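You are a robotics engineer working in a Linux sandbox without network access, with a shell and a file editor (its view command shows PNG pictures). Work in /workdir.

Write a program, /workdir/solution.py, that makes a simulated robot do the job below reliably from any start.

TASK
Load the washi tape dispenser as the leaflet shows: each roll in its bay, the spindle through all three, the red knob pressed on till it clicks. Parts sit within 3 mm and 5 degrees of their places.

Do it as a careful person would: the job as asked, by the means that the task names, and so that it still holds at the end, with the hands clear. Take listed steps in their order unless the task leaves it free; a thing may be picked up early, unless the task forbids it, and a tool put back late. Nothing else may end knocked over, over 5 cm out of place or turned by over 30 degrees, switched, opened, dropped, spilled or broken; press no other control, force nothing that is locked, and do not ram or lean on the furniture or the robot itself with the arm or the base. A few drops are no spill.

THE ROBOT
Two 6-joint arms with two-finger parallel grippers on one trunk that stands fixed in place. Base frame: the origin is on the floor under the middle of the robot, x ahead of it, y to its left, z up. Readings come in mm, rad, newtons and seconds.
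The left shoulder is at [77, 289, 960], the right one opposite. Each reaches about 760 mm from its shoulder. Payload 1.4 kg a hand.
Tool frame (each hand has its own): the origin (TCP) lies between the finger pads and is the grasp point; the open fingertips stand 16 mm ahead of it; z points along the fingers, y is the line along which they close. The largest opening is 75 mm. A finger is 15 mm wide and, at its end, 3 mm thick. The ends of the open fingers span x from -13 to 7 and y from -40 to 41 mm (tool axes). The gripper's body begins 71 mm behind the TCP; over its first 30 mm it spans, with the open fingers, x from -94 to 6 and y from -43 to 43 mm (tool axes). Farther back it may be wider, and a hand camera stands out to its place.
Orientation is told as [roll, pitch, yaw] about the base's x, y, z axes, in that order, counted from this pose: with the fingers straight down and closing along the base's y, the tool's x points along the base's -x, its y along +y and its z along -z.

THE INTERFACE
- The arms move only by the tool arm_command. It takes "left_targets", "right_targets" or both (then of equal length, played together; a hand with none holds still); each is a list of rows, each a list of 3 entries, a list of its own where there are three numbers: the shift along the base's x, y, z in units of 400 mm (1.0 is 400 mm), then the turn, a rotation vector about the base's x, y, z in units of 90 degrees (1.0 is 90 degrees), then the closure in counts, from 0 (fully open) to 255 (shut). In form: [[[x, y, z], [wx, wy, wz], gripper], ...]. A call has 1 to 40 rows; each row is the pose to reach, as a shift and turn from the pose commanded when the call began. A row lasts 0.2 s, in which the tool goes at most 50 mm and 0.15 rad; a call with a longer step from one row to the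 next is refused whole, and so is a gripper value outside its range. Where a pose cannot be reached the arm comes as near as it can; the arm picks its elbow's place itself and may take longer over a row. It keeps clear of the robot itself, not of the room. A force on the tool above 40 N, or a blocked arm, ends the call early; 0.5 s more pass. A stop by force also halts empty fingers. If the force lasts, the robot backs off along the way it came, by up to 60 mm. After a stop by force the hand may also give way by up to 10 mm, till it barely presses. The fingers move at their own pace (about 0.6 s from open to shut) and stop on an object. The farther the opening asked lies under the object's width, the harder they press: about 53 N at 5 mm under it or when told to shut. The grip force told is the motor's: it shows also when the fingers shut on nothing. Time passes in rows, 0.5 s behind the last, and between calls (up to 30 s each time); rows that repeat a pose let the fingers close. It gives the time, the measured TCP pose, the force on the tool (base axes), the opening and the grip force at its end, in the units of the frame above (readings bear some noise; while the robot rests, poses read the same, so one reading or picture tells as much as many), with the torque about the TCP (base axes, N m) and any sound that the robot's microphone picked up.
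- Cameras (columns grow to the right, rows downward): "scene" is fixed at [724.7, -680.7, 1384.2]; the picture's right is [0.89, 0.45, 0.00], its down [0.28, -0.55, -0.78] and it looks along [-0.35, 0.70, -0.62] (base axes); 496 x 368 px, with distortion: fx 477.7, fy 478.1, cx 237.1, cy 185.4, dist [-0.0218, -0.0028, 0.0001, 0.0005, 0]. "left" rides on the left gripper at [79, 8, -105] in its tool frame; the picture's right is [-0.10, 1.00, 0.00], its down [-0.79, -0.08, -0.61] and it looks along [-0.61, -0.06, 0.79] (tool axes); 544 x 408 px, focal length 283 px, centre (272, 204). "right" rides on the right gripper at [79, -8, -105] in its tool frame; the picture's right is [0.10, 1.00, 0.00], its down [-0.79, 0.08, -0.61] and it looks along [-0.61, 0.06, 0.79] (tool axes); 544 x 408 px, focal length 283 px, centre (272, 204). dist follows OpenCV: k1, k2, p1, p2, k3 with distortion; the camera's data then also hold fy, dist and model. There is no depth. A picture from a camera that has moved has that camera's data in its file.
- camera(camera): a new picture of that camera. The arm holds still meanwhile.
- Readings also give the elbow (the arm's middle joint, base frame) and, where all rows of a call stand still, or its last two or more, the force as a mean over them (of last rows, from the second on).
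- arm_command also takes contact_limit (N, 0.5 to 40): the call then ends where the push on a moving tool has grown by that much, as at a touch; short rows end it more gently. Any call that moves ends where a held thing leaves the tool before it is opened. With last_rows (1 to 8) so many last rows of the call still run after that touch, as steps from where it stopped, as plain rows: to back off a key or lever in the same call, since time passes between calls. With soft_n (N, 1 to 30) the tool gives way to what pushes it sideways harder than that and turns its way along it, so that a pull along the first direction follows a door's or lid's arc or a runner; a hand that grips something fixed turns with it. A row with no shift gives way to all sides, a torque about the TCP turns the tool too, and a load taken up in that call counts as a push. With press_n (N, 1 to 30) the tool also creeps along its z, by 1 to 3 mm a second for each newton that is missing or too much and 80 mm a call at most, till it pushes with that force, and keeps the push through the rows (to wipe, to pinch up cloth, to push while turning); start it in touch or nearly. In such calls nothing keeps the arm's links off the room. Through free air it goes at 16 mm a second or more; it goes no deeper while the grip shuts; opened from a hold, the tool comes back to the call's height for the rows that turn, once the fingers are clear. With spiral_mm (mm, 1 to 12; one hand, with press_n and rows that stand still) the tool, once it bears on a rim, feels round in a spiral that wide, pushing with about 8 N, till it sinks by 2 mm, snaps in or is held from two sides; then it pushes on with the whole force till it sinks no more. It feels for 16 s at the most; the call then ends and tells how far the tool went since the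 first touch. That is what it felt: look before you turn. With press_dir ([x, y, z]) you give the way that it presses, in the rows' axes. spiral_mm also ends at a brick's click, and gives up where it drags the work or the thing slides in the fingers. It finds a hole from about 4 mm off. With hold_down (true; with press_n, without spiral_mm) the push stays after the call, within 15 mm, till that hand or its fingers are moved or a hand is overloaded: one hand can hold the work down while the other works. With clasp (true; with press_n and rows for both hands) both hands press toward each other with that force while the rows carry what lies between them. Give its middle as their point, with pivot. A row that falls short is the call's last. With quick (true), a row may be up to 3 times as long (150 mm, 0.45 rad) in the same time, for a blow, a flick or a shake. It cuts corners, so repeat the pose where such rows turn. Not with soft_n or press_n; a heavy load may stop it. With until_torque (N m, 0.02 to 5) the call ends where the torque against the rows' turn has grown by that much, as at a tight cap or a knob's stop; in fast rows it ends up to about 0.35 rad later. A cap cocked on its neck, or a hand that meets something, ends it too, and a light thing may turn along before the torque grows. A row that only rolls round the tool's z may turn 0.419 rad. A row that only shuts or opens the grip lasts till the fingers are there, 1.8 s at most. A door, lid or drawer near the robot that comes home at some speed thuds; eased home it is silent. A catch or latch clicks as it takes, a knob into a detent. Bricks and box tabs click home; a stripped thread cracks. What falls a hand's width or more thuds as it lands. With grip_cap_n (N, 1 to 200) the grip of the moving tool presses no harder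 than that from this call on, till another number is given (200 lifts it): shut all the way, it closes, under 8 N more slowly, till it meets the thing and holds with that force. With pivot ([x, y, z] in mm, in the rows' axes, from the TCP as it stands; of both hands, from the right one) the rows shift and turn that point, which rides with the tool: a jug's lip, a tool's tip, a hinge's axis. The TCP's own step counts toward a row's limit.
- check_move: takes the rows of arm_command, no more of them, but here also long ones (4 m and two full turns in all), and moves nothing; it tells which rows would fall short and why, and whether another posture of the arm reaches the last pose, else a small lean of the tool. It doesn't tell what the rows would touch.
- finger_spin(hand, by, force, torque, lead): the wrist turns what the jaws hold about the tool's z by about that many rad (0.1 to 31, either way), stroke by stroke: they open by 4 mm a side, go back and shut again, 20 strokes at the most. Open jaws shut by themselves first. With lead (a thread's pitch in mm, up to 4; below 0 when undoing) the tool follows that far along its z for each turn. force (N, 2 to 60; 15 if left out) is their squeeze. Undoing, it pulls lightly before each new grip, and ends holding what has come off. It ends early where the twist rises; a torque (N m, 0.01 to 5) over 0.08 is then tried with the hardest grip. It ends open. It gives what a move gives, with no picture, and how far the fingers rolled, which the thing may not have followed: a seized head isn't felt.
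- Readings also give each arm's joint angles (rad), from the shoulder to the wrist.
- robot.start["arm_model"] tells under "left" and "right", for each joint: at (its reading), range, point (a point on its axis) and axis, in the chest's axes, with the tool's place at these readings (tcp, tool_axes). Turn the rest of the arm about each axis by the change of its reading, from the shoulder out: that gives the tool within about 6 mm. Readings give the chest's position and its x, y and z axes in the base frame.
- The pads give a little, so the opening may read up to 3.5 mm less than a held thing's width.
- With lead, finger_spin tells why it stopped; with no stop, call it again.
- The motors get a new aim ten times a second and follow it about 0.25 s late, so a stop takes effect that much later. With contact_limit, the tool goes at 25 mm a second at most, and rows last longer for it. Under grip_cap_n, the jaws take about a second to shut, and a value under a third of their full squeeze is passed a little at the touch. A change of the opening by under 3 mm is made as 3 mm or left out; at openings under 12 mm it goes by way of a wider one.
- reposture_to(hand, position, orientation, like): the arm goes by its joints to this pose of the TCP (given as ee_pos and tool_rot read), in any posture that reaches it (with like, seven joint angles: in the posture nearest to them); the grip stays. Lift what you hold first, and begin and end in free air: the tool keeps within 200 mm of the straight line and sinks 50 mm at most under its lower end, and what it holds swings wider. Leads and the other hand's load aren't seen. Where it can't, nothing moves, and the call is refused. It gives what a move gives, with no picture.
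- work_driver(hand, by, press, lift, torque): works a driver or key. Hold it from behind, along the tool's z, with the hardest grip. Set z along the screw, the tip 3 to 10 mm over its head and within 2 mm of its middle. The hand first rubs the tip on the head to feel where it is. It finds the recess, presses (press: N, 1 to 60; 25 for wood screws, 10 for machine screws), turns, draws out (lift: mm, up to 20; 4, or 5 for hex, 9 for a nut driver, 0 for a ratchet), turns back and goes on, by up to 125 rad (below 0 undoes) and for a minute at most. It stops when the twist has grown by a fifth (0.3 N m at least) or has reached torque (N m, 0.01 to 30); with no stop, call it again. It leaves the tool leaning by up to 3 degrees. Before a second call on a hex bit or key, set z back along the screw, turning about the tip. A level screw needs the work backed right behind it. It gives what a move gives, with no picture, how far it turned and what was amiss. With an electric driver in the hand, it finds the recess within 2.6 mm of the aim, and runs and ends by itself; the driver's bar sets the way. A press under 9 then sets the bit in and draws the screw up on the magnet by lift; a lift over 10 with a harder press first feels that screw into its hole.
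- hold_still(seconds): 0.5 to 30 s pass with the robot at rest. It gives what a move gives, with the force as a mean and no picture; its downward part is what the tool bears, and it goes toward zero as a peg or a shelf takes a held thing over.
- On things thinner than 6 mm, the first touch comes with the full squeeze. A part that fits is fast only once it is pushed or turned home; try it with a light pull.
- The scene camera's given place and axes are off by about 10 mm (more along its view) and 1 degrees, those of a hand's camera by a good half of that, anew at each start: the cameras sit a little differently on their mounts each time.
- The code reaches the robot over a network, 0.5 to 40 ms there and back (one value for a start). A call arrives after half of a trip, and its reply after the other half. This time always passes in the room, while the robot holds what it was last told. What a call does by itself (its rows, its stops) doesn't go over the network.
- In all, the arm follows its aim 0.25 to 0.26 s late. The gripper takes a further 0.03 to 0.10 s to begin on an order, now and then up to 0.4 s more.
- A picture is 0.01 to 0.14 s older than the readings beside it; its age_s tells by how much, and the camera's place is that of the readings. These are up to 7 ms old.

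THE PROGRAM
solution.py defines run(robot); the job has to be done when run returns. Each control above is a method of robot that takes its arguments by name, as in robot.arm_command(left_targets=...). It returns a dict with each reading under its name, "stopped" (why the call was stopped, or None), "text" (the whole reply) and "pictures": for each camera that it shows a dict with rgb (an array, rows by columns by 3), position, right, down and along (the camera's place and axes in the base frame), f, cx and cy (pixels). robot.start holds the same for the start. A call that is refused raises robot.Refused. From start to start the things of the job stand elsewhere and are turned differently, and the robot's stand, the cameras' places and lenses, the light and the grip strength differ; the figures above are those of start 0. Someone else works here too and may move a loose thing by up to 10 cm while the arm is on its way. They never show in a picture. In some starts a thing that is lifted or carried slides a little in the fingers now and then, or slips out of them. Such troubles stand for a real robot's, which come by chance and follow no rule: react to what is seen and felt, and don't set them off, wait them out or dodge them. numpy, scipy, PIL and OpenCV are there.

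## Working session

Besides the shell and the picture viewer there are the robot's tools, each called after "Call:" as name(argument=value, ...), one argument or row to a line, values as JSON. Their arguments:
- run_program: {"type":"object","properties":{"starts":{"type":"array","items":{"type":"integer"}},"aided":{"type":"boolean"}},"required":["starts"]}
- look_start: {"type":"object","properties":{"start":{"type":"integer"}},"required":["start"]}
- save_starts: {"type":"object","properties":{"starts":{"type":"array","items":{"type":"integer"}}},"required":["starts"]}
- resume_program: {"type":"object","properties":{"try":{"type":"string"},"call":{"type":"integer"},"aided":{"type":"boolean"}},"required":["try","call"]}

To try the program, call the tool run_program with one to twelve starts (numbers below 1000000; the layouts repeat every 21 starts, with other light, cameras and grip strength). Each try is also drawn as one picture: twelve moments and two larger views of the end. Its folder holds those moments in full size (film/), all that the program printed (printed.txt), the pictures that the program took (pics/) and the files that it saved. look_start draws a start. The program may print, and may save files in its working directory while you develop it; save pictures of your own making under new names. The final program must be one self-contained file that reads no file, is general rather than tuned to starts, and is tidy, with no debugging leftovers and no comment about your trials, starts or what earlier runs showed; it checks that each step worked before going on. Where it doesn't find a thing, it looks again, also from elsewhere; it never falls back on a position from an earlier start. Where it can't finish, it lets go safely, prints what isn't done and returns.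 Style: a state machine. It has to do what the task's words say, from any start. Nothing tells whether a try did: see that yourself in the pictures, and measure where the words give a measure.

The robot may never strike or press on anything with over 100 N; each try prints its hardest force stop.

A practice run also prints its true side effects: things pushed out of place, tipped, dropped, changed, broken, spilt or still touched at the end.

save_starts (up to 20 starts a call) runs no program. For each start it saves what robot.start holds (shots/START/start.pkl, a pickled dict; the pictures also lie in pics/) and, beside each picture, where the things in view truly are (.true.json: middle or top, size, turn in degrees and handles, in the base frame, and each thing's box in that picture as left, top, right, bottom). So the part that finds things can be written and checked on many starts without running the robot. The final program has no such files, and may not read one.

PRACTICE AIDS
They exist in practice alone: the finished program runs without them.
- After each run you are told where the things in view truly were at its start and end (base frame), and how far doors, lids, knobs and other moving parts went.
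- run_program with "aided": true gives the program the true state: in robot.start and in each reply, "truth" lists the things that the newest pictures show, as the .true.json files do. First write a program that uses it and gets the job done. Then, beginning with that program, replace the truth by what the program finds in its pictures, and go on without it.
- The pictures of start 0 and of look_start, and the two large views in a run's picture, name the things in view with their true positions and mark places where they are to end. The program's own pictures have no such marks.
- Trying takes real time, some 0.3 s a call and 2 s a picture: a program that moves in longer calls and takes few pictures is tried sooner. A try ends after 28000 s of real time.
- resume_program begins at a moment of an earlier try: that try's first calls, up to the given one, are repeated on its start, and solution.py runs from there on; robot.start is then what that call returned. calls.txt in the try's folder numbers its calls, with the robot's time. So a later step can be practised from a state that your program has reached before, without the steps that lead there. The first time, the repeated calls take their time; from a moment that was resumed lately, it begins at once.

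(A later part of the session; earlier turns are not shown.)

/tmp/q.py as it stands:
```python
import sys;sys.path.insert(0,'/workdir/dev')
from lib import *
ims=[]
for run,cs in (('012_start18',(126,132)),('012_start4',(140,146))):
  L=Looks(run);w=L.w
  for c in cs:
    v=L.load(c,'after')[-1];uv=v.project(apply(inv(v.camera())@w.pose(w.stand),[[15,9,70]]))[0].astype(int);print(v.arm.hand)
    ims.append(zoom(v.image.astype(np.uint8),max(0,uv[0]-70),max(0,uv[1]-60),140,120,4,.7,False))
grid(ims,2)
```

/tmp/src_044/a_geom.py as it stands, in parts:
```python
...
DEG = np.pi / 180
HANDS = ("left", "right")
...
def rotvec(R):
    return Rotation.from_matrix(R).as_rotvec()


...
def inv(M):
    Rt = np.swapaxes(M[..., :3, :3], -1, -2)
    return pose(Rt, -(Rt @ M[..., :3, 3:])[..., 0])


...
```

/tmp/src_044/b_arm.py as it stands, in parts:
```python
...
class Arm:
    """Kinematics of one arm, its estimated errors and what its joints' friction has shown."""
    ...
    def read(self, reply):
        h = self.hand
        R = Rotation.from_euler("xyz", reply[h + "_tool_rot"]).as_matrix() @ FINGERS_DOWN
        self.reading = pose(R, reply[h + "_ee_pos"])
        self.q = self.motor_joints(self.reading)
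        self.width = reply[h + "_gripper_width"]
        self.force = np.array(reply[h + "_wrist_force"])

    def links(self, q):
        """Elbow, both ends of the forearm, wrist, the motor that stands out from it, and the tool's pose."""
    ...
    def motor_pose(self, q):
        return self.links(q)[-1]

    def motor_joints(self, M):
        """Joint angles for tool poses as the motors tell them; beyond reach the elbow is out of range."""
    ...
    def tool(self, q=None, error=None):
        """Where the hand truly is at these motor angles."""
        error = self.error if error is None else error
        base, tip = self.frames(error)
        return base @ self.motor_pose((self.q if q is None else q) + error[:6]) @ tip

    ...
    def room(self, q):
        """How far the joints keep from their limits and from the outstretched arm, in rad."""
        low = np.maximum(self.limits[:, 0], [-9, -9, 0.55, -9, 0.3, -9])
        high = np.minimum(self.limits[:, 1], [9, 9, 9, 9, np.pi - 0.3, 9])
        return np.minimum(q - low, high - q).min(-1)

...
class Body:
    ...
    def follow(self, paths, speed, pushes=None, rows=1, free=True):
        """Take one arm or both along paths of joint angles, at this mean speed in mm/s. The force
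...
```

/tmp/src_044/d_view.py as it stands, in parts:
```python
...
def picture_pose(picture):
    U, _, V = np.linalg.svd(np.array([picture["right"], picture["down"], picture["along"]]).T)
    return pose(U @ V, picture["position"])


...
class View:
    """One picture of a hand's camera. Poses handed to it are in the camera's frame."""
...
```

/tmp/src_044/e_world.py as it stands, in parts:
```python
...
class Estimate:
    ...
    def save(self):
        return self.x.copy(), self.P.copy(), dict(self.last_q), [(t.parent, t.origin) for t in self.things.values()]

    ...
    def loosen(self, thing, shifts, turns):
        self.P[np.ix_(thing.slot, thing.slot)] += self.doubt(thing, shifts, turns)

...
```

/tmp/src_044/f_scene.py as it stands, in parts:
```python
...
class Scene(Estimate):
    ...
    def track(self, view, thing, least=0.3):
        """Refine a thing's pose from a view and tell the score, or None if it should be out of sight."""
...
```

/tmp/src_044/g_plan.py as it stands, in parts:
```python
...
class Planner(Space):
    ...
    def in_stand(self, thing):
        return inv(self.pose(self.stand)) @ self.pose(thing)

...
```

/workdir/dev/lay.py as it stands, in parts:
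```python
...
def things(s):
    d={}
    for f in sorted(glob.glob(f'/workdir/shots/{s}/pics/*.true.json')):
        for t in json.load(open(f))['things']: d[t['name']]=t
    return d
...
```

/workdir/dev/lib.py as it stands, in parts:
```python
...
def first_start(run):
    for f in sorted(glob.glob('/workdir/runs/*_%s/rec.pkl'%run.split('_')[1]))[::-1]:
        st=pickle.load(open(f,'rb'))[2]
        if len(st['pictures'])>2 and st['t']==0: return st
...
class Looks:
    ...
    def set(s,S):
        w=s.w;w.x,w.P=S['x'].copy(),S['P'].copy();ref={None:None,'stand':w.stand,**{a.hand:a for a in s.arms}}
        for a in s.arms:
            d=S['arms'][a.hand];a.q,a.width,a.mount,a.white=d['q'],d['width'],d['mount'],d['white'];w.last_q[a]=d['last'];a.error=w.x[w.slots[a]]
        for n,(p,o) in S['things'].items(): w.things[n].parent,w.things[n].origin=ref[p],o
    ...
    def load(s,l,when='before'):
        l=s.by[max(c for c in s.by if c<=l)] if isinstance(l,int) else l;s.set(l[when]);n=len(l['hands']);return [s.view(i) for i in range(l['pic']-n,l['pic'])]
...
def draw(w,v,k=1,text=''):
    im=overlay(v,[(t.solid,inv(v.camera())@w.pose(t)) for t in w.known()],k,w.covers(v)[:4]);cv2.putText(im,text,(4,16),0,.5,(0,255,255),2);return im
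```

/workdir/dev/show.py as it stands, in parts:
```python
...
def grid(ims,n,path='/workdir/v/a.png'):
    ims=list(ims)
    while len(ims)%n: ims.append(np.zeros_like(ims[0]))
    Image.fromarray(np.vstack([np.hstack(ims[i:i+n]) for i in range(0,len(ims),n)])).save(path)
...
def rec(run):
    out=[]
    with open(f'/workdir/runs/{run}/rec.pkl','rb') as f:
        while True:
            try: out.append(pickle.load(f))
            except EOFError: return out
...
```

```bash
cd /workdir/dev; export OMP_NUM_THREADS=1 OPENBLAS_NUM_THREADS=1; cat > t181.py <<'E'
from lib import *
import json
from PIL import Image
np.set_printoptions(precision=2,suppress=True,linewidth=200)
L=Looks('045_181');w=L.w;left,right=L.arms
print([ (l['call'],l['things']) for l in L.L if 160<l['call']<186])
run='044_start181'
calls=[l.split() for l in open(f'/workdir/runs/{run}/calls.txt')];cams=[int(c[0]) for c in calls if c[-1]=='camera']
files=[f for f in sorted(glob.glob(f'/workdir/runs/{run}/pics/*.png'),key=lambda f:int(os.path.basename(f).split('_')[0])) if '/000_' not in f]
F=dict(zip(cams,files))
L.load(175,'after')
def pic(c):
    f=F[c];p=json.load(open(f[:-3]+'json'));p['rgb']=np.array(Image.open(f).convert('RGB'));a=left if 'left' in f else right
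    a.q=a.motor_joints(picture_pose(p)@inv(a.given_mount));return p,a
sp=w.things['spindle'];st=w.stand
print('limits',right.limits.T)
print('in hand',sp.origin)
w.loosen(st,(3,3,.1),(0,0,2*DEG))
ims=[]
for cs in [(170,),(173,174),(176,177),(182,183),(188,189),(194,195),(200,201),(207,208),(215,216)]:
    P=[pic(c) for c in cs];V=[View(p,a,L.arms) for p,a in P]
    sc=[w.track(v,t) for v in V for t in (st,sp)]
    print(cs,[None if s is None else round(s,2) for s in sc],'q',right.q,'room %.2f'%right.room(right.q),'inhand',sp.origin[:3,0],sp.origin[:3,3],'rel',w.in_stand(sp)[:3,3],w.in_stand(sp)[:3,0]*57,'tool y',right.tool()[:3,1])
    if cs[0] in (182,200,215): ims+=[draw(w,v,1,str(cs)) for v in V]
grid(ims,2)
E
python t181.py
```

```text
[(163, ['stand', 'yellow']), (167, ['stand', 'teal', 'pink', 'yellow', 'spindle', 'knob']), (169, ['spindle']), (171, ['spindle']), (175, ['spindle']), (179, ['stand', 'teal', 'pink', 'yellow', 'spindle', 'knob']), (184, ['stand', 'spindle'])]
limits [[-2.58 -1.54  0.03 -1.54  0.03 -2.06]
 [ 3.02  2.06  3.05  1.54  3.11  2.06]]
in hand [[ 0.99 -0.   -0.17  4.32]
 [-0.   -1.   -0.   -0.13]
 [-0.17  0.   -0.99  6.46]
 [ 0.    0.    0.    1.  ]]
(170,) [np.float64(0.56), np.float64(0.67)] q [0.5  0.85 1.28 0.75 1.68 1.19] room 0.73 inhand [ 0.99  0.   -0.16] [ 4.35 -0.25  5.87] rel [ 82.99 -84.49  67.76] [-56.98   1.19  -0.93] tool y [0.65 0.74 0.16]
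(173, 174) [None, np.float64(0.61), np.float64(0.68), np.float64(0.58)] q [0.35 1.16 0.72 0.69 1.46 1.09] room 0.17 inhand [ 0.99  0.   -0.13] [ 4.4  -0.28  5.77] rel [179.85   8.29  85.07] [-56.97   0.35  -1.84] tool y [0.55 0.67 0.49]
(176, 177) [np.float64(0.67), np.float64(0.56), None, np.float64(0.52)] q [0.34 1.24 0.74 0.61 1.43 1.09] room 0.19 inhand [ 0.99  0.   -0.13] [ 4.38 -0.29  5.77] rel [180.     8.78  44.3 ] [-57.    -0.3   -0.24] tool y [0.56 0.67 0.49]
(182, 183) [np.float64(0.67), np.float64(0.61), None, np.float64(0.47)] q [0.35 1.23 0.78 0.58 1.42 1.1 ] room 0.23 inhand [ 1.    0.   -0.05] [ 4.15 -0.32  6.38] rel [175.77   8.47  38.16] [-56.86   1.89  -3.54] tool y [0.56 0.67 0.49]
(188, 189) [np.float64(0.67), np.float64(0.63), None, np.float64(0.52)] q [0.33 1.31 0.58 0.73 1.34 1.07] room 0.03 inhand [ 1.    0.   -0.04] [ 4.1  -0.33  6.43] rel [176.66   9.34  45.88] [-57.    -0.19   0.09] tool y [0.56 0.67 0.5 ]
(194, 195) [np.float64(0.67), np.float64(0.63), None, np.float64(0.51)] q [0.33 1.31 0.59 0.73 1.34 1.07] room 0.04 inhand [ 1.    0.   -0.04] [ 4.13 -0.34  6.37] rel [175.48   9.42  45.05] [-57.    -0.32   0.12] tool y [0.56 0.67 0.5 ]
(200, 201) [np.float64(0.67), np.float64(0.65), None, np.float64(0.48)] q [0.33 1.32 0.6  0.71 1.34 1.07] room 0.05 inhand [ 1.    0.   -0.04] [ 4.23 -0.37  6.24] rel [174.34   8.07  37.19] [-57.    -0.45   0.22] tool y [0.56 0.67 0.49]
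(207, 208) [np.float64(0.68), np.float64(0.5), None, np.float64(0.59)] q [0.33 1.33 0.29 1.02 1.34 1.07] room -0.26 inhand [ 1.    0.   -0.03] [ 4.25 -0.37  6.2 ] rel [173.02   3.48 106.26] [-57.     0.07   0.43] tool y [0.57 0.67 0.48]
(215, 216) [np.float64(0.52), np.float64(0.49), np.float64(0.66), np.float64(0.46)] q [0.42 1.37 0.29 1.38 1.64 0.66] room -0.26 inhand [ 1.    0.   -0.03] [ 4.21 -0.37  6.26] rel [130.76 -94.03  61.25] [-51.73 -23.62  -3.83] tool y [ 0.26  0.96 -0.  ]
```

View /workdir/v/a.png

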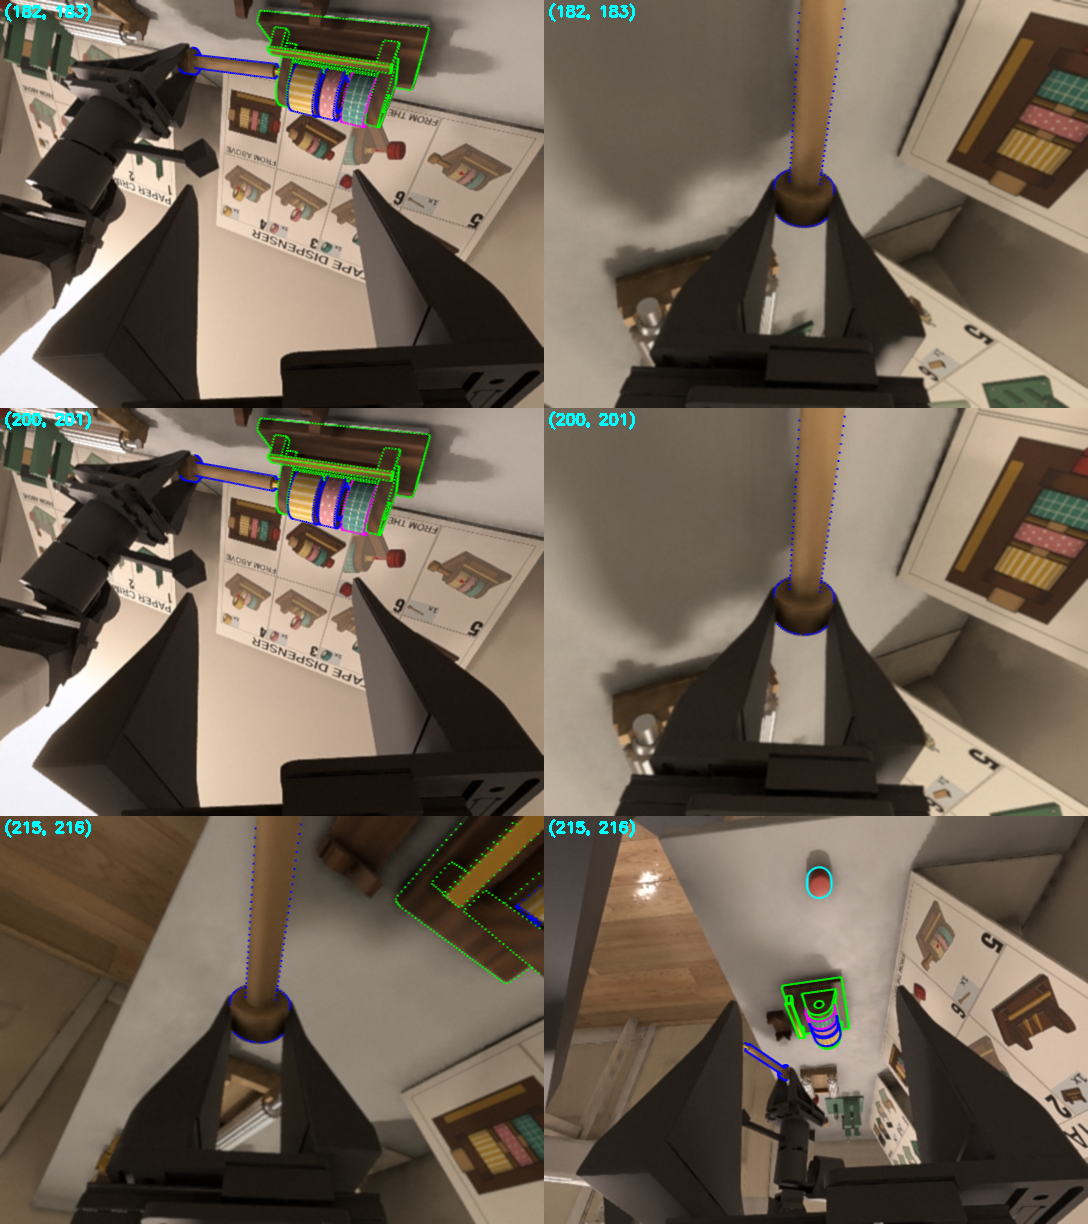

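```bash
cd /workdir/dev; export OMP_NUM_THREADS=1 OPENBLAS_NUM_THREADS=1; cat > t181b.py <<'E'
import pickle,sys,numpy as np,glob
np.set_printoptions(precision=1,suppress=True,linewidth=220)
F=pickle.load(open('/workdir/runs/045_start181/follow.pkl','rb'))
on=0
for f in F:
    if f[0]!='follow' or f[1]!='right': continue
    _,h,q0,goal,q,way,bias,fr,length,speed,free,push=f
    if goal[2]<0.95 and goal[1]>1.0:
        print('L%5.1f'%length,'q',q[1:4].round(2),'move',((goal-q0)*1e3)[:4],'miss',((goal-q)*1e3)[:4],'way',way[:4].astype(int),'bias',(bias*1e3)[:4],'fr',(fr*1e3)[:4],free)
E
python t181b.py; ls /workdir/runs/*/follow.pkl | wc -l
```

```text
L134.3 q [1.1 0.8 0.6] move [-141.7  270.6 -489.6 -104.6] miss [ -2.4   6.  -15.4   5. ] way [-1  1 -1 -1] bias [-0.  -0.2 -0.1  0.1] fr [ 5.5 13.7 10.4  8.5] True
L 42.8 q [1.2 0.9 0.5] move [   0.9   37.8  101.  -147.6] miss [ 0.2 -7.1  5.9 -4.2] way [ 1  1  1 -1] bias [-0.3  0.7 -2.   0.7] fr [ 5.6 14.3 12.   8. ] True
L  2.7 q [1.2 0.9 0.5] move [ 0.2 -7.1  5.9 -4.2] miss [-0.5 -4.7 -6.8  6. ] way [ 0 -1  1 -1] bias [-0.2 -1.4 -0.2 -0.6] fr [ 5.6 13.6 12.5  8.4] True
L  4.9 q [1.2 0.9 0.5] move [-0.5 -4.7 -6.8  6. ] miss [-0.8 -4.2  8.  -2.7] way [-1 -1 -1  1] bias [-0.2 -2.5 -2.   1.1] fr [ 5.6 14.5 11.2  7.2] True
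L  6.9 q [1.1 0.9 0.5] move [  8.4 -21.   40.8 -21.8] miss [ 1.8 -8.6 -4.8 -2.9] way [ 1 -1  1 -1] bias [-0.4 -3.3  0.3  0.3] fr [ 5.6 15.4  9.6  6.7] True
L  7.9 q [1.1 0.9 0.5] move [ 1.8 -8.6 -4.8 -2.9] miss [-0.6 -4.  -0.2  3.7] way [ 1 -1 -1 -1] bias [ 0.1 -5.  -1.  -0.5] fr [ 5.6 17.1  8.6  7.3] True
L  2.3 q [1.1 0.9 0.5] move [-0.6 -4.  -0.2  3.7] miss [-0.5 -3.5  0.7 -8.6] way [-1 -1  0  1] bias [-0.  -5.9 -1.   0.6] fr [ 5.5 17.9  8.7  6.5] True
L  3.6 q [1.1 0.9 0.5] move [-0.5 -3.5  0.7 -8.6] miss [ 0.2 -2.4 11.1 -9.7] way [ 0 -1  1 -1] bias [-0.2 -6.5 -0.9 -1.9] fr [ 5.6 18.6  8.7  5. ] True
L  2.5 q [1.1 0.9 0.5] move [  0.6  -4.5  15.  -12.3] miss [ 0.1 -2.9 -1.7  0.5] way [ 1 -1  1 -1] bias [-0.2 -6.9  2.3 -4.5] fr [ 5.6 19.1 10.9  6.9] True
L  2.6 q [1.1 0.9 0.5] move [ 0.1 -2.9 -1.7  0.5] miss [-0.4 -0.5  9.9 -3.6] way [ 0 -1 -1  0] bias [-0.1 -7.3  1.7 -4.2] fr [ 5.6 19.7 10.6  6.8] True
L  3.4 q [1.1 0.9 0.5] move [-0.4 -0.5  9.9 -3.6] miss [-0.5  0.5 -2.9  2.7] way [ 0 -1  1 -1] bias [-0.1 -7.   4.4 -3.9] fr [ 5.6 19.8  8.6  6.8] True
L435.7 q [1.1 0.7 1.1] move [  581.3  1368.4 -1237.2  -120.5] miss [ 0.7 -3.5 -8.2  5.2] way [ 1  1 -1 -1] bias [ 0.  0. -0.  0.] fr [ 5.5 18.8  7.7  7.1] True
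159
```

```bash
cd /workdir/dev; export OMP_NUM_THREADS=1 OPENBLAS_NUM_THREADS=1; cat > fr1.py <<'E'
from lib import *
np.set_printoptions(precision=1,suppress=True,linewidth=220)
st=first_start('045_start181');arms={h:Arm(st,h) for h in HANDS}
rows=[]
for ri,f in enumerate(sorted(glob.glob('/workdir/runs/0[234]*/follow.pkl'))):
    for r in pickle.load(open(f,'rb')):
        if r[0]!='follow' or len(r)!=12: continue
        _,h,q0,goal,q,way,bias,fr,length,speed,free,push=r
        if not free or push.any() or np.abs(goal-q).max()>0.04: continue
        a=arms[h];el,heel,end,wr,mo,M=a.links(q)
        reach=np.hypot(*(wr-a.base)[:2]);fore=np.hypot(*(wr-el)[:2])
        rows.append([ri,h=='left',length,speed,reach,fore,*q,*way,*(bias+way*fr+goal-q),*(goal-q0),*(goal-q)])
R=np.array(rows);np.save('fr1.npy',R);print(R.shape,len(set(R[:,0])))
for j in (0,1,2,3):
    print('joint',j)
    for name,sel in (('long',np.abs(R[:,24+j])>0.03),('short',np.abs(R[:,24+j])<0.012)):
      for lo,hi in ((150,300),(300,360),(360,420),(420,470),(470,510),(510,600)):
        out=''
        for w in (1,-1):
            s=sel&(R[:,4]>lo)&(R[:,4]<=hi)&(R[:,12+j]==w)&(R[:,3]<60)
            x=R[s,18+j]*1e3;m=R[s,30+j]*1e3
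            if len(x)>3: out+=' | way %2d n %4d lead %5.1f sd %4.1f miss %5.1f sd %4.1f'%(w,len(x),np.median(x),x.std(),m.mean(),m.std())
        print('  ',name,lo,hi,out)
E
python fr1.py
```

```text
(20473, 36) 144
joint 0
   long 150 300 
   long 300 360 
   long 360 420  | way  1 n    4 lead   7.2 sd  0.7 miss   1.6 sd  0.6 | way -1 n    5 lead  -6.0 sd  0.9 miss  -1.2 sd  1.1
   long 420 470  | way -1 n   32 lead  -6.7 sd  2.6 miss  -2.0 sd  2.7
   long 470 510  | way -1 n   16 lead  -6.1 sd  1.1 miss  -0.9 sd  1.1
   long 510 600  | way  1 n    6 lead   7.6 sd  1.2 miss   1.9 sd  1.2 | way -1 n   10 lead  -5.7 sd  1.8 miss  -1.3 sd  1.7
   short 150 300  | way  1 n   76 lead   6.8 sd  2.7 miss   0.6 sd  2.3 | way -1 n   57 lead  -5.6 sd  2.6 miss  -0.3 sd  1.9
   short 300 360  | way  1 n  594 lead   6.2 sd  2.8 miss   0.7 sd  1.8 | way -1 n  606 lead  -5.9 sd  2.1 miss  -0.4 sd  1.6
   short 360 420  | way  1 n  912 lead   6.0 sd  2.7 miss   0.6 sd  1.7 | way -1 n 1080 lead  -5.8 sd  2.0 miss  -0.4 sd  1.5
   short 420 470  | way  1 n  867 lead   5.9 sd  1.7 miss   0.5 sd  1.4 | way -1 n 1207 lead  -6.1 sd  2.0 miss  -0.5 sd  1.5
   short 470 510  | way  1 n  986 lead   5.7 sd  1.6 miss   0.4 sd  1.4 | way -1 n 1067 lead  -5.6 sd  1.6 miss  -0.4 sd  1.4
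   short 510 600  | way  1 n 1463 lead   5.9 sd  1.7 miss   0.5 sd  1.3 | way -1 n 1521 lead  -5.9 sd  1.5 miss  -0.5 sd  1.3
joint 1
   long 150 300  | way  1 n   44 lead  13.3 sd  3.3 miss  -0.2 sd  3.7 | way -1 n   25 lead -12.9 sd  3.9 miss  -0.4 sd  4.0
   long 300 360  | way  1 n  373 lead  13.5 sd  3.9 miss  -1.0 sd  4.2 | way -1 n  210 lead -15.2 sd  3.0 miss  -0.8 sd  3.7
   long 360 420  | way  1 n  774 lead  13.5 sd  3.9 miss  -0.5 sd  3.7 | way -1 n  423 lead -17.2 sd  4.0 miss  -1.4 sd  4.1
   long 420 470  | way  1 n  719 lead  14.4 sd  4.6 miss  -0.2 sd  4.5 | way -1 n  516 lead -18.9 sd  3.4 miss  -1.9 sd  4.2
   long 470 510  | way  1 n  799 lead  15.3 sd  4.9 miss   0.7 sd  5.0 | way -1 n  562 lead -20.4 sd  3.8 miss  -4.1 sd  4.5
   long 510 600  | way  1 n  799 lead  15.6 sd  4.8 miss   0.1 sd  4.8 | way -1 n  394 lead -20.6 sd  5.0 miss  -4.1 sd  5.5
   short 150 300  | way  1 n   54 lead  12.5 sd  3.8 miss  -0.6 sd  3.2 | way -1 n   32 lead -13.1 sd  3.0 miss   1.1 sd  2.7
   short 300 360  | way  1 n  394 lead  14.9 sd  6.1 miss   0.1 sd  3.2 | way -1 n  382 lead -15.8 sd  2.9 miss   0.4 sd  2.7
   short 360 420  | way  1 n  533 lead  17.1 sd  7.9 miss   1.0 sd  2.7 | way -1 n  642 lead -17.6 sd  2.9 miss  -0.8 sd  2.2
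   short 420 470  | way  1 n  489 lead  17.2 sd  5.6 miss   1.3 sd  2.6 | way -1 n  710 lead -20.1 sd  3.1 miss  -1.3 sd  2.0
   short 470 510  | way  1 n  493 lead  16.4 sd  3.8 miss   0.7 sd  2.6 | way -1 n  717 lead -19.5 sd  3.8 miss  -1.6 sd  2.5
   short 510 600  | way  1 n  868 lead  16.2 sd  5.3 miss  -0.1 sd  4.0 | way -1 n 1413 lead -21.0 sd  4.5 miss  -1.7 sd  3.1
joint 2
   long 150 300  | way  1 n    5 lead   9.6 sd  2.9 miss   0.9 sd  3.6
   long 300 360  | way  1 n   24 lead   8.2 sd  6.0 miss   0.6 sd  4.9 | way -1 n   29 lead -10.0 sd  4.3 miss  -0.6 sd  4.8
   long 360 420  | way  1 n   83 lead   8.5 sd  6.1 miss  -0.3 sd  6.0 | way -1 n   72 lead -11.1 sd  5.0 miss  -1.0 sd  5.2
   long 420 470  | way  1 n  241 lead   8.5 sd  6.6 miss   0.6 sd  6.4 | way -1 n  125 lead -10.8 sd  6.1 miss  -1.6 sd  6.1
   long 470 510  | way  1 n  402 lead   7.8 sd  6.5 miss  -0.7 sd  6.6 | way -1 n  341 lead -10.7 sd  6.3 miss  -1.2 sd  6.4
   long 510 600  | way  1 n  522 lead   7.9 sd  8.1 miss  -0.9 sd  8.1 | way -1 n  456 lead -10.9 sd  8.9 miss  -1.7 sd  8.2
   short 150 300  | way  1 n   42 lead   6.2 sd  5.9 miss  -1.4 sd  4.0 | way -1 n   83 lead  -8.8 sd  3.7 miss   0.3 sd  3.3
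   short 300 360  | way  1 n  460 lead   7.5 sd  6.3 miss  -1.0 sd  3.8 | way -1 n  632 lead  -8.9 sd  3.9 miss   0.6 sd  3.6
   short 360 420  | way  1 n  743 lead   7.2 sd  4.8 miss  -0.9 sd  3.5 | way -1 n 1010 lead -10.0 sd  3.9 miss   0.3 sd  3.8
   short 420 470  | way  1 n  742 lead   8.3 sd  6.0 miss  -0.6 sd  4.0 | way -1 n 1007 lead -10.1 sd  4.5 miss   0.1 sd  4.2
   short 470 510  | way  1 n  661 lead   7.4 sd  6.0 miss  -1.4 sd  5.2 | way -1 n  928 lead  -9.9 sd  5.8 miss   0.5 sd  5.3
   short 510 600  | way  1 n  972 lead   6.3 sd  8.0 miss  -2.3 sd  7.2 | way -1 n 1268 lead  -9.7 sd  7.8 miss   0.8 sd  6.8
joint 3
   long 150 300  | way  1 n   26 lead  10.2 sd  5.5 miss   1.7 sd  6.2 | way -1 n   45 lead -11.0 sd  7.1 miss  -1.5 sd  6.3
   long 300 360  | way  1 n  212 lead  10.2 sd  5.8 miss   0.8 sd  7.1 | way -1 n  384 lead -12.8 sd  9.6 miss  -2.6 sd  6.9
   long 360 420  | way  1 n  425 lead  10.1 sd  6.8 miss   1.1 sd  6.3 | way -1 n  762 lead -12.7 sd  7.1 miss  -1.7 sd  6.2
   long 420 470  | way  1 n  490 lead  10.0 sd  5.5 miss   1.4 sd  5.8 | way -1 n  786 lead -12.9 sd  6.9 miss  -2.5 sd  6.0
   long 470 510  | way  1 n  493 lead   8.9 sd  5.3 miss   0.6 sd  5.4 | way -1 n  838 lead -10.9 sd  6.0 miss  -1.3 sd  5.7
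   long 510 600  | way  1 n  405 lead   9.1 sd  7.3 miss   0.4 sd  6.9 | way -1 n  865 lead -11.4 sd  6.9 miss  -2.0 sd  6.6
   short 150 300  | way  1 n   27 lead   8.2 sd  4.5 miss  -2.3 sd  4.4 | way -1 n   60 lead -12.6 sd  9.1 miss  -0.7 sd  5.7
   short 300 360  | way  1 n  318 lead   7.9 sd  5.5 miss  -1.2 sd  4.6 | way -1 n  493 lead -12.3 sd  8.7 miss  -0.3 sd  5.0
   short 360 420  | way  1 n  500 lead   9.2 sd  9.5 miss  -1.1 sd  4.8 | way -1 n  707 lead -11.5 sd  7.7 miss   0.6 sd  4.7
   short 420 470  | way  1 n  531 lead   8.1 sd 10.0 miss  -0.9 sd  5.3 | way -1 n  702 lead -11.9 sd  7.8 miss   0.4 sd  4.9
   short 470 510  | way  1 n  598 lead   6.8 sd  5.4 miss  -1.6 sd  4.9 | way -1 n  665 lead  -8.9 sd  5.4 miss   1.6 sd  4.3
   short 510 600  | way  1 n 1063 lead   6.0 sd  6.4 miss  -2.0 sd  5.8 | way -1 n 1136 lead  -8.5 sd  6.7 miss   1.9 sd  5.8
```

```bash
cd /workdir; grep -n "goal\|world\|STATE fetch" runs/045_start176/log.txt | head -24 | cut -c1-220; for f in runs/0[34]*/log.txt; do n=$(grep -c "STATE fetch stand" $f); [ $n -ge 2 ] && echo $f $(grep "STATE fetch stand" $f | sed 's/== STATE fetch stand//' | tr '\n' ';'); done
```

```text
22:  9 world sta(510,47,733|-55) tea(434,165,744|96) pin(606,-82,741|157) yel(316,46,746|104) spi(534,-185,757|125) kno(393,27,742|-84) table 733.8
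23:  9 goal [460.  60.] -60 [] now -1.5 then -0.4
24:  9 == STATE fetch stand left 1.7 [460.  60.]
58: 31 world sta(460,60,734|-59) tea(434,165,746|167) pin(605,-81,744|-151) yel(316,47,749|127) spi(536,-185,760|126) kno(393,28,745|-75) table 736.2
59: 31 goal [460.  60.] -60 [] now -1.4 then -0.4
60: 31 == STATE fetch stand left 1.7 [460.  60.]
101: 53 world sta(459,58,736|-60) tea(434,165,747|-175) pin(605,-80,744|-123) yel(316,47,749|-165) spi(536,-185,760|126) kno(393,28,745|-98) table 736.8
102: 53 goal [460.  60.] -60 [] now -1.4 then -0.4
103: 53 == STATE fetch stand left 1.7 [460.  60.]
143: 76 world sta(458,62,736|-59) tea(433,165,747|-167) pin(604,-81,744|-128) yel(316,47,749|-151) spi(535,-185,760|126) kno(392,27,745|-108) table 737.0
144: 76 goal [460.  60.] -60 [] now -0.5 then -0.4
145: 76 == STATE fetch teal right 0.6 load
190:103 world sta(458,61,738|-59) tea(451,82,845|120) pin(604,-81,746|-130) yel(315,46,751|168) spi(535,-185,762|126) kno(394,26,747|-64) table 738.2
246:137 world sta(458,61,738|-59) tea(452,90,781|-59) pin(604,-80,746|-130) yel(315,46,751|171) spi(535,-185,762|126) kno(394,27,747|-82) table 738.2
247:137 == STATE fetch pink right 0.7 load
332:190 world sta(458,61,738|-59) tea(452,90,781|-59) pin(464,68,781|-59) yel(315,47,751|178) spi(535,-185,762|126) kno(393,27,747|-77) table 738.4
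333:190 == STATE fetch yellow left 1.3 load
406:226 world sta(458,61,738|-59) tea(452,90,781|-59) pin(465,68,780|-59) yel(478,44,781|-59) spi(535,-185,762|126) kno(392,27,747|-58) table 738.3
407:226 == STATE fetch spindle right 2.1 load
481:274 world sta(458,61,738|-59) tea(452,90,781|-59) pin(465,68,780|-59) yel(478,44,781|-59) spi(495,14,781|120) kno(392,27,747|-59) table 738.3
482:274 == STATE fetch knob left 2.2 load
561:325 world sta(458,61,738|-59) tea(452,90,781|-59) pin(465,68,780|-59) yel(478,45,781|-59) spi(494,17,781|120) kno(435,119,781|-59) table 738.2
runs/030_start3/log.txt 9 left 1.7 [560. 40.]; 34 left 1.7 [500. 60.];
runs/031_start10/log.txt 9 right 1.4 [600. -20.]; 36 left 1.7 [600. -20.];
runs/031_start11/log.txt 30 right 1.7 [520. -20.]; 40 right 1.7 [520. -20.];
runs/031_start4/log.txt 9 right 1.7 [520. -20.]; 19 right 1.7 [520. -20.];
runs/031_start5/log.txt 9 right 1.7 [520. -20.]; 19 left 1.2 [480. 0.]; 44 right 1.7 [500. -20.];
runs/031_start6/log.txt 9 right 1.7 [ 540. -160.];101 right 1.7 [ 480. -100.];
runs/032_start89/log.txt 9 right 1.7 [520. -20.]; 32 left 1.7 [520. -20.];
runs/032_start91/log.txt 30 right 1.4 [520. 140.]; 57 left 1.7 [520. 160.]; 80 left 1.7 [540. 180.];
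runs/032_start93/log.txt 9 left 1.7 [540. -20.]; 21 left 1.7 [520. 40.];
runs/032_start94/log.txt 37 right 1.3 [600. -40.]; 47 right 1.4 [600. -40.];
runs/032_start97/log.txt 9 left 1.7 [480. 80.]; 38 left 1.7 [480. 80.];
runs/032_start99/log.txt 9 left 1.6 [480. 120.]; 34 left 1.7 [480. 100.];
runs/033_start108/log.txt 9 left 1.7 [500. 60.]; 19 left 1.7 [500. 60.];
runs/033_start109/log.txt 9 right 1.7 [520. -20.]; 19 right 1.7 [520. -20.];
runs/033_start110/log.txt 9 right 1.7 [520. -20.]; 34 left 1.7 [520. -20.];
runs/033_start111/log.txt 9 right 1.7 [ 540. -160.]; 19 right 1.7 [ 520. -180.];
runs/034_start17/log.txt 9 right 1.7 [580. -40.]; 37 right 1.7 [580. -40.];
runs/035_start16/log.txt 9 left 1.7 [500. 0.]; 19 right 1.7 [540. -20.];
runs/035_start3/log.txt 9 left 1.7 [560. 40.]; 36 left 1.7 [500. 60.];
runs/036_start112/log.txt 37 right 1.5 [540. 140.]; 66 left 1.4 [560. 140.]; 94 left 1.7 [540. 180.];
runs/036_start113/log.txt 9 left 1.7 [460. 60.]; 43 left 1.7 [460. 60.]; 65 left 1.7 [460. 60.];
runs/036_start120/log.txt 9 left 1.7 [480. 100.]; 34 left 1.7 [480. 100.];
runs/036_start122/log.txt 9 right 1.7 [560. -40.]; 38 right 1.7 [560. -40.];
runs/040_start115/log.txt 41 right 1.7 [580. -20.]; 67 right 1.7 [600. 60.];
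runs/040_start133/log.txt 33 right 1.5 [540. 140.]; 56 right 1.4 [540. 140.]; 83 left 1.7 [540. 160.];106 left 1.7 [540. 160.];
runs/040_start136/log.txt 29 right 1.7 [580. -20.]; 54 right 1.7 [580. 40.];
runs/045_start176/log.txt 9 left 1.7 [460. 60.]; 31 left 1.7 [460. 60.]; 53 left 1.7 [460. 60.];
```

```bash
cd /workdir; sed -n 145,215p runs/045_start176/log.txt | grep -v " pic " | cut -c1-200; cd dev; export OMP_NUM_THREADS=1 OPENBLAS_NUM_THREADS=1; cat see2.py | head -20; cat inj.py q.py
```

```text
 76 == STATE fetch teal right 0.6 load
 76 go left 1 2.0
 77 go right 2 0.8
 82   glide right 0 miss 1.6 [ 0.1 -0.6 -1.4]
 84   glide right 0 miss 1.8 [ 1.4 -0.7 -0.9]
 85   glide right 1 miss 1.0 [ 0.3  0.5 -0.8]
 87 clasp teal 46.7 [ 0.4 -0.1  1.3 -0.   0.1  0.1]
 88   glide right 0 miss 8.8 [0.1 1.3 8.7]
 89 == STATE seat_roll
 89 go right 3 0.7
 91 go left 1 2.0
 94     loosen knob left [-0.1 -5.   3.4  0.5 -0.  -0. ]
 95   glide right 0 miss 2.3 [1.6 0.2 1.6]
 96   glide right 1 miss 1.4 [ 1.2 -0.3 -0.7]
 97   glide right 2 miss 2.0 [-0.3  0.7 -1.8]
 98   glide right 3 miss 8.4 [1.6 1.5 8.1]
 98 TROUBLE something is in the way
 98 == STATE recover
 99   glide right 0 miss 3.7 [2.2 1.  2.8]
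 99 == STATE search
101 go left 1 2.0
103 judge stand [6.2 5.2 6.7]
103 judge pink []
103 judge yellow [7.6 5.1]
103 judge spindle [6.9]
103     loosen knob right [-0.1  4.5 -2.1 -0.4  0.  -0. ]
103 judge knob [6.3 7.1 5.9]
103   finding knob 0 0.60 [395.  25. 747.] [-0. -0. -1.] [7.2 6.2 5.6]
103 find knob 0.60
103 == STATE choose
103 world sta(458,61,738|-59) tea(451,82,845|120) pin(604,-81,746|-130) yel(315,46,751|168) spi(535,-185,762|126) kno(394,26,747|-64) table 738.2
103 == STATE go_on
103 == STATE seat_roll
103 go left 1 2.0
107   glide right 0 miss 2.2 [1.4 0.1 1.6]
108   glide right 1 miss 3.5 [-2.9 -0.6 -1.7]
109   glide right 2 miss 1.4 [ 0.3  0.1 -1.3]
110   glide right 3 miss 3.4 [1.8 1.1 2.6]
112 bring teal [-22.   9.  98.] off [ 0.6 -2.1 -2.9] 0.1 in hand [ 1.3  0.1 -0.1  0.3  2.1  0.2]
113   glide right 0 miss 2.3 [ 1.1  1.9 -0.5]
114   glide right 1 miss 3.1 [-1.3 -0.3 -2.8]
115   glide right 2 miss 5.2 [3.4 1.3 3.7]
116   glide right 3 miss 1.2 [-0.9 -0.5  0.6]
from lib import *
# see2.py k cols RUN:call[hand] ...
ims=[];C={}
for a in sys.argv[3:]:
    run,c=a.split(':');L=C.setdefault(run,None) or Looks(run);C[run]=L;h=c.lstrip('0123456789') or 'lr'
    ims+=L.ims([int(c.rstrip('lr'))],float(sys.argv[1]),hands=h)
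grid(ims,int(sys.argv[2]))


# practice only: open the fingers at chosen moments, so that the recovery can be rehearsed
import os,glob
def _take():
    for f in sorted(glob.glob('/workdir/dev/queue/*.todo')):
        try: os.rename(f,f[:-4]+'done')
        except OSError: continue
        return eval(open(f[:-4]+'done').read())
    return []
INJ={'plan':None,'state':None,'n':0}
_ns=note_state
def note_state(job,state):
    INJ['state'],INJ['n']=state.__name__,0;_ns(job,state)
def _drop(job,arm,cut=None):
    say('INJECT',INJ['state'],job.world.held(arm).name,job.world.in_stand(job.world.held(arm))[:3,3])
    for c,n in ((closure_for(arm.width+8),4),(255,5)):
        r=job.take_in(job.robot.arm_command(**{arm.hand+'_targets':[[[0,0,0],[0,0,0],c]]*n}))
        if r['stopped']:
            job.take_in(job.robot.hold_still(seconds=1))
            for a in job.arms: a.aim,a.push,a.moves_since_stop=a.q,np.zeros(3),0
    raise Stopped('injected drop')
_send=Body.send
def send(self,aims):
    if INJ['plan'] is None: INJ['plan']=_take();say('PLAN',INJ['plan'])
    t=self.move.thing if self.move else None
    if t is not None and t.parent in aims:
        INJ['n']+=1
        for p in INJ['plan']:
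            st,name,when=p
            if st==INJ['state'] and name==t.name:
                if isinstance(when,float):
                    INJ['plan'].remove(p);_send(self,{a:q[:max(2,int(len(q)*when))] for a,q in aims.items()});_drop(self,t.parent)
                elif (INJ['n']>when if isinstance(when,int) else eval(when,{'p':self.world.in_stand(t)[:3,3]})):
                    INJ['plan'].remove(p);_drop(self,t.parent)
    _send(self,aims)
Body.send=send
import sys,glob,os
for f in glob.glob('/workdir/dev/queue/*'): os.remove(f)
for i,p in enumerate(eval(sys.argv[1])): open('/workdir/dev/queue/%02d.todo'%i,'w').write(repr(p))
```

```bash
cd /workdir/dev; export OMP_NUM_THREADS=1 OPENBLAS_NUM_THREADS=1; cat > t176b.py <<'E'
from lib import *
np.set_printoptions(precision=1,suppress=True,linewidth=250)
run='045_start176'
F=[f for f in pickle.load(open(f'/workdir/runs/{run}/follow.pkl','rb')) if f[0]=='follow' and f[1]=='right']
R=rec(run);a=Arm(R[0][2],'right');print('upper',a.upper,'fore',a.fore,'bend',a.bend)
J={}
for i,(n,k,r) in enumerate(R):
    if n=='arm_command':
        a.read(r);J[a.q.tobytes()]=(i,np.array(r['right_joint angles'])[Arm.JOINTS])
for f in F:
    _,h,q0,goal,q,way,bias,fr,length,speed,free,push=f
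    i,j=J.get(q.tobytes(),(0,0))
    if 94<i<122: print(i,'L%5.1f'%length,'q',(q[1:4]*100).round(),'move',((goal-q0)*1e3)[1:4],'miss',((goal-q)*1e3)[1:4],'way',way[1:4].astype(int),'bias',(bias*1e3)[1:4],'fr',(fr*1e3)[1:4],'read-ik',((j-q)*1e3)[1:4])
E
python t176b.py
```

```text
upper 264.02566183462847 fore 252.22467952470524 bend -0.23988827913358346
95 L  8.8 q [110.  88. 101.] move [ 30.6  -4.7 -11.6] miss [  4.5 -11.8   6.3] way [ 1 -1 -1] bias [ 0.4 -4.1  4.6] fr [16.  13.4 11. ] read-ik [ 0.1  1.9 -1.4]
96 L  2.2 q [110.  88. 101.] move [  4.5 -11.8   6.3] miss [ 6.4 -9.1  3.8] way [ 1 -1  1] bias [ 1.7 -7.3  6.3] fr [16.9 15.8  9.7] read-ik [ 2.  -2.4  3. ]
97 L  1.6 q [110.  87. 102.] move [ 6.4 -9.1  3.8] miss [ 4.6 -2.  -3.3] way [ 1 -1  1] bias [ 3.5 -9.8  7.2] fr [18.2 16.8 10.5] read-ik [ 0.2 -0.2 -1.1]
98 L  2.0 q [112.  87. 101.] move [ 4.6 -2.  -3.3] miss [-14.   -4.    1.5] way [ 1 -1 -1] bias [  4.7 -10.    5.9] fr [19.1 16.8  9.8] read-ik [-2.4  6.7 -8.2]
99 L 19.8 q [109.  85. 107.] move [-19.4 -41.6  61.7] miss [  2.7 -15.7   4.8] way [-1 -1  1] bias [ 0.3 -7.5  4.3] fr [16.3 16.8  9.5] read-ik [-1.3  2.5 -4.2]
107 L 10.3 q [110.  88. 101.] move [  4.6  29.1 -59. ] miss [-2.3 -1.5 -1.6] way [ 1  1 -1] bias [  0.9 -10.    4.7] fr [16.  16.8 10. ] read-ik [-3.5  4.9 -6.7]
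108 L  2.2 q [110.  87.  99.] move [-2.3 -1.5 -1.6] miss [ 1.9  1.9 10.5] way [-1 -1 -1] bias [  0.2 -10.    4. ] fr [15.6 16.5 10.3] read-ik [ 0.8  0.3 -1.6]
109 L  3.4 q [110.  87. 102.] move [ 1.9  1.9 10.5] miss [ -0.8   7.3 -11.2] way [1 1 1] bias [ 0.7 -8.8  6.7] fr [15.2 16.1  8.2] read-ik [ 0.1 -0.3 -0.3]
110 L  1.9 q [110.  89. 100.] move [ -0.8   7.3 -11.2] miss [  1.4 -12.6   4.6] way [-1  1 -1] bias [ 0.5 -6.4  3.2] fr [15.  16.8  5.9] read-ik [-1.7  4.8 -3.5]
113 L 20.4 q [111.  94.  92.] move [ 24.9  33.  -76.6] miss [  9.4 -15.8   3. ] way [ 1  1 -1] bias [ 0.6 -6.7  3. ] fr [14.8 14.3  5. ] read-ik [ 0.8  0.9 -2.9]
114 L  2.7 q [112.  91.  93.] move [  9.4 -15.8   3. ] miss [ 0.8  9.5 -7.9] way [ 1 -1  1] bias [  3.2 -10.9   3.7] fr [15.7 12.7  5. ] read-ik [-2.8  5.3 -6.7]
115 L  3.1 q [112.  94.  91.] move [ 0.8  9.5 -7.9] miss [  3.8 -21.5   9.5] way [ 1  1 -1] bias [ 3.3 -7.6  1.3] fr [15.9 10.8  5. ] read-ik [ 0.2 -0.7  0.7]
116 L  5.1 q [112.  92.  92.] move [  3.8 -21.5   9.5] miss [-1.4  0.3  7.5] way [ 1 -1  1] bias [  4.  -12.2   3.7] fr [16.6  6.8  5. ] read-ik [-1.   3.1 -3.3]
119 L 14.6 q [115.  93.  88.] move [ 23.9  13.8 -31.2] miss [-3.7  5.   6. ] way [ 1  1 -1] bias [ 2.6 -9.1  4.5] fr [16.3  6.7  6.5] read-ik [-1.6  1.3 -3.1]
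120 L  2.2 q [114.  94.  88.] move [-3.7  5.   6. ] miss [ 1.6 -9.1  4.2] way [-1  1  1] bias [ 1.5 -7.3  6. ] fr [15.6  7.7  5.3] read-ik [ 0.7 -0.8 -1. ]
121 L  2.6 q [114.  92.  90.] move [ 1.6 -9.1  4.2] miss [  1.3  13.1 -11.9] way [ 1 -1  1] bias [ 1.9 -9.5  6.9] fr [15.3  5.9  6.1] read-ik [ 0.4 -2.6  4. ]
```

```bash
cd /workdir/dev; export OMP_NUM_THREADS=1 OPENBLAS_NUM_THREADS=1; cat > jn1.py <<'E'
from lib import *
np.set_printoptions(precision=2,suppress=True,linewidth=250)
for run in ['045_start176','045_start181','040_start133','036_start113','035_start3']:
  R=rec(run)
  for h in HANDS:
    a=Arm(R[0][2],h);D=[];C=[];C2=[];E=[]
    for n,k,r in R[1:]:
        if not isinstance(r,dict): continue
        if h+'_joint angles' not in r: continue
        a.read(r);j=np.array(r[h+'_joint angles'])[Arm.JOINTS];M=a.motor_pose(j)
        D.append([*(a.reading-M)[:3,3],*rotvec(a.reading[:3,:3]@M[:3,:3].T)*1e3]);E.append((a.q-j)*1e3)
        if n=='camera' and k['camera']==h:
            P=picture_pose(r['pictures'][h])@inv(a.given_mount);q=a.motor_joints(P);C.append((q-j)*1e3);C2.append([*(P-M)[:3,3],*rotvec(P[:3,:3]@M[:3,:3].T)*1e3])
    D,C,C2,E=map(np.array,(D,C,C2,E))
    print(run,h,len(D),'reading-fk(j) mean',D.mean(0),'sd',D.std(0),'\n    ik-j sd',E.std(0))
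    if len(C): print('    cam-fk(j) mean',C2.mean(0),'sd',C2.std(0),' q-j mean',C.mean(0),'sd',C.std(0))
print(R[5][2].keys())
E
python jn1.py
```

```text
045_start176 left 199 reading-fk(j) mean [ 0.02 -0.06  0.02  0.25  0.17  0.21] sd [0.29 0.26 0.3  0.75 1.14 1.17] 
    ik-j sd [0.69 0.95 1.28 1.6  0.84 1.14]
045_start176 right 199 reading-fk(j) mean [ 0.06 -0.18  0.07 -0.01  0.1  -0.15] sd [0.25 0.27 0.33 0.88 1.18 1.03] 
    ik-j sd [0.79 1.32 2.39 2.36 0.83 1.34]
045_start181 left 155 reading-fk(j) mean [-0.05  0.17  0.04 -0.02  0.1   0.24] sd [0.31 0.28 0.27 1.02 1.07 1.05] 
    ik-j sd [0.9  0.84 1.34 1.44 1.25 0.97]
045_start181 right 155 reading-fk(j) mean [ 0.01  0.14 -0.06  0.07 -0.22  0.05] sd [0.24 0.29 0.28 0.77 1.18 1.15] 
    ik-j sd [0.83 0.91 1.19 1.31 0.83 1.03]
040_start133 left 226 reading-fk(j) mean [-0.18  0.08 -0.04 -0.07  0.18 -0.07] sd [0.25 0.29 0.27 0.76 0.99 0.96] 
    ik-j sd [0.84 1.   1.58 1.53 0.87 1.14]
040_start133 right 226 reading-fk(j) mean [-0.28  0.15 -0.    0.21  0.04 -0.05] sd [0.24 0.26 0.38 0.97 1.03 0.89] 
    ik-j sd [0.71 1.15 1.62 1.5  1.03 0.96]
036_start113 left 234 reading-fk(j) mean [-0.16 -0.01  0.02 -0.28 -0.06 -0.  ] sd [0.26 0.27 0.29 0.85 1.1  1.14] 
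    ik-j sd [0.82 0.97 1.29 1.44 0.91 1.11]
036_start113 right 234 reading-fk(j) mean [ 0.02  0.04  0.05 -0.01 -0.39 -0.19] sd [0.3  0.26 0.33 0.77 1.13 1.03] 
    ik-j sd [0.75 1.03 1.68 1.53 0.96 1.01]
035_start3 left 288 reading-fk(j) mean [-0.19 -0.11 -0.1   0.14  0.08  0.08] sd [0.25 0.27 0.32 0.89 1.17 1.05] 
    ik-j sd [0.76 0.93 1.26 1.39 0.93 0.97]
035_start3 right 288 reading-fk(j) mean [-0.03 -0.08 -0.07  0.04  0.09  0.32] sd [0.23 0.27 0.27 0.79 1.01 1.13] 
    ik-j sd [0.82 0.91 1.33 1.25 1.03 1.27]
dict_keys(['stopped', 'text', 'taken', 'truth', 'pictures'])
```

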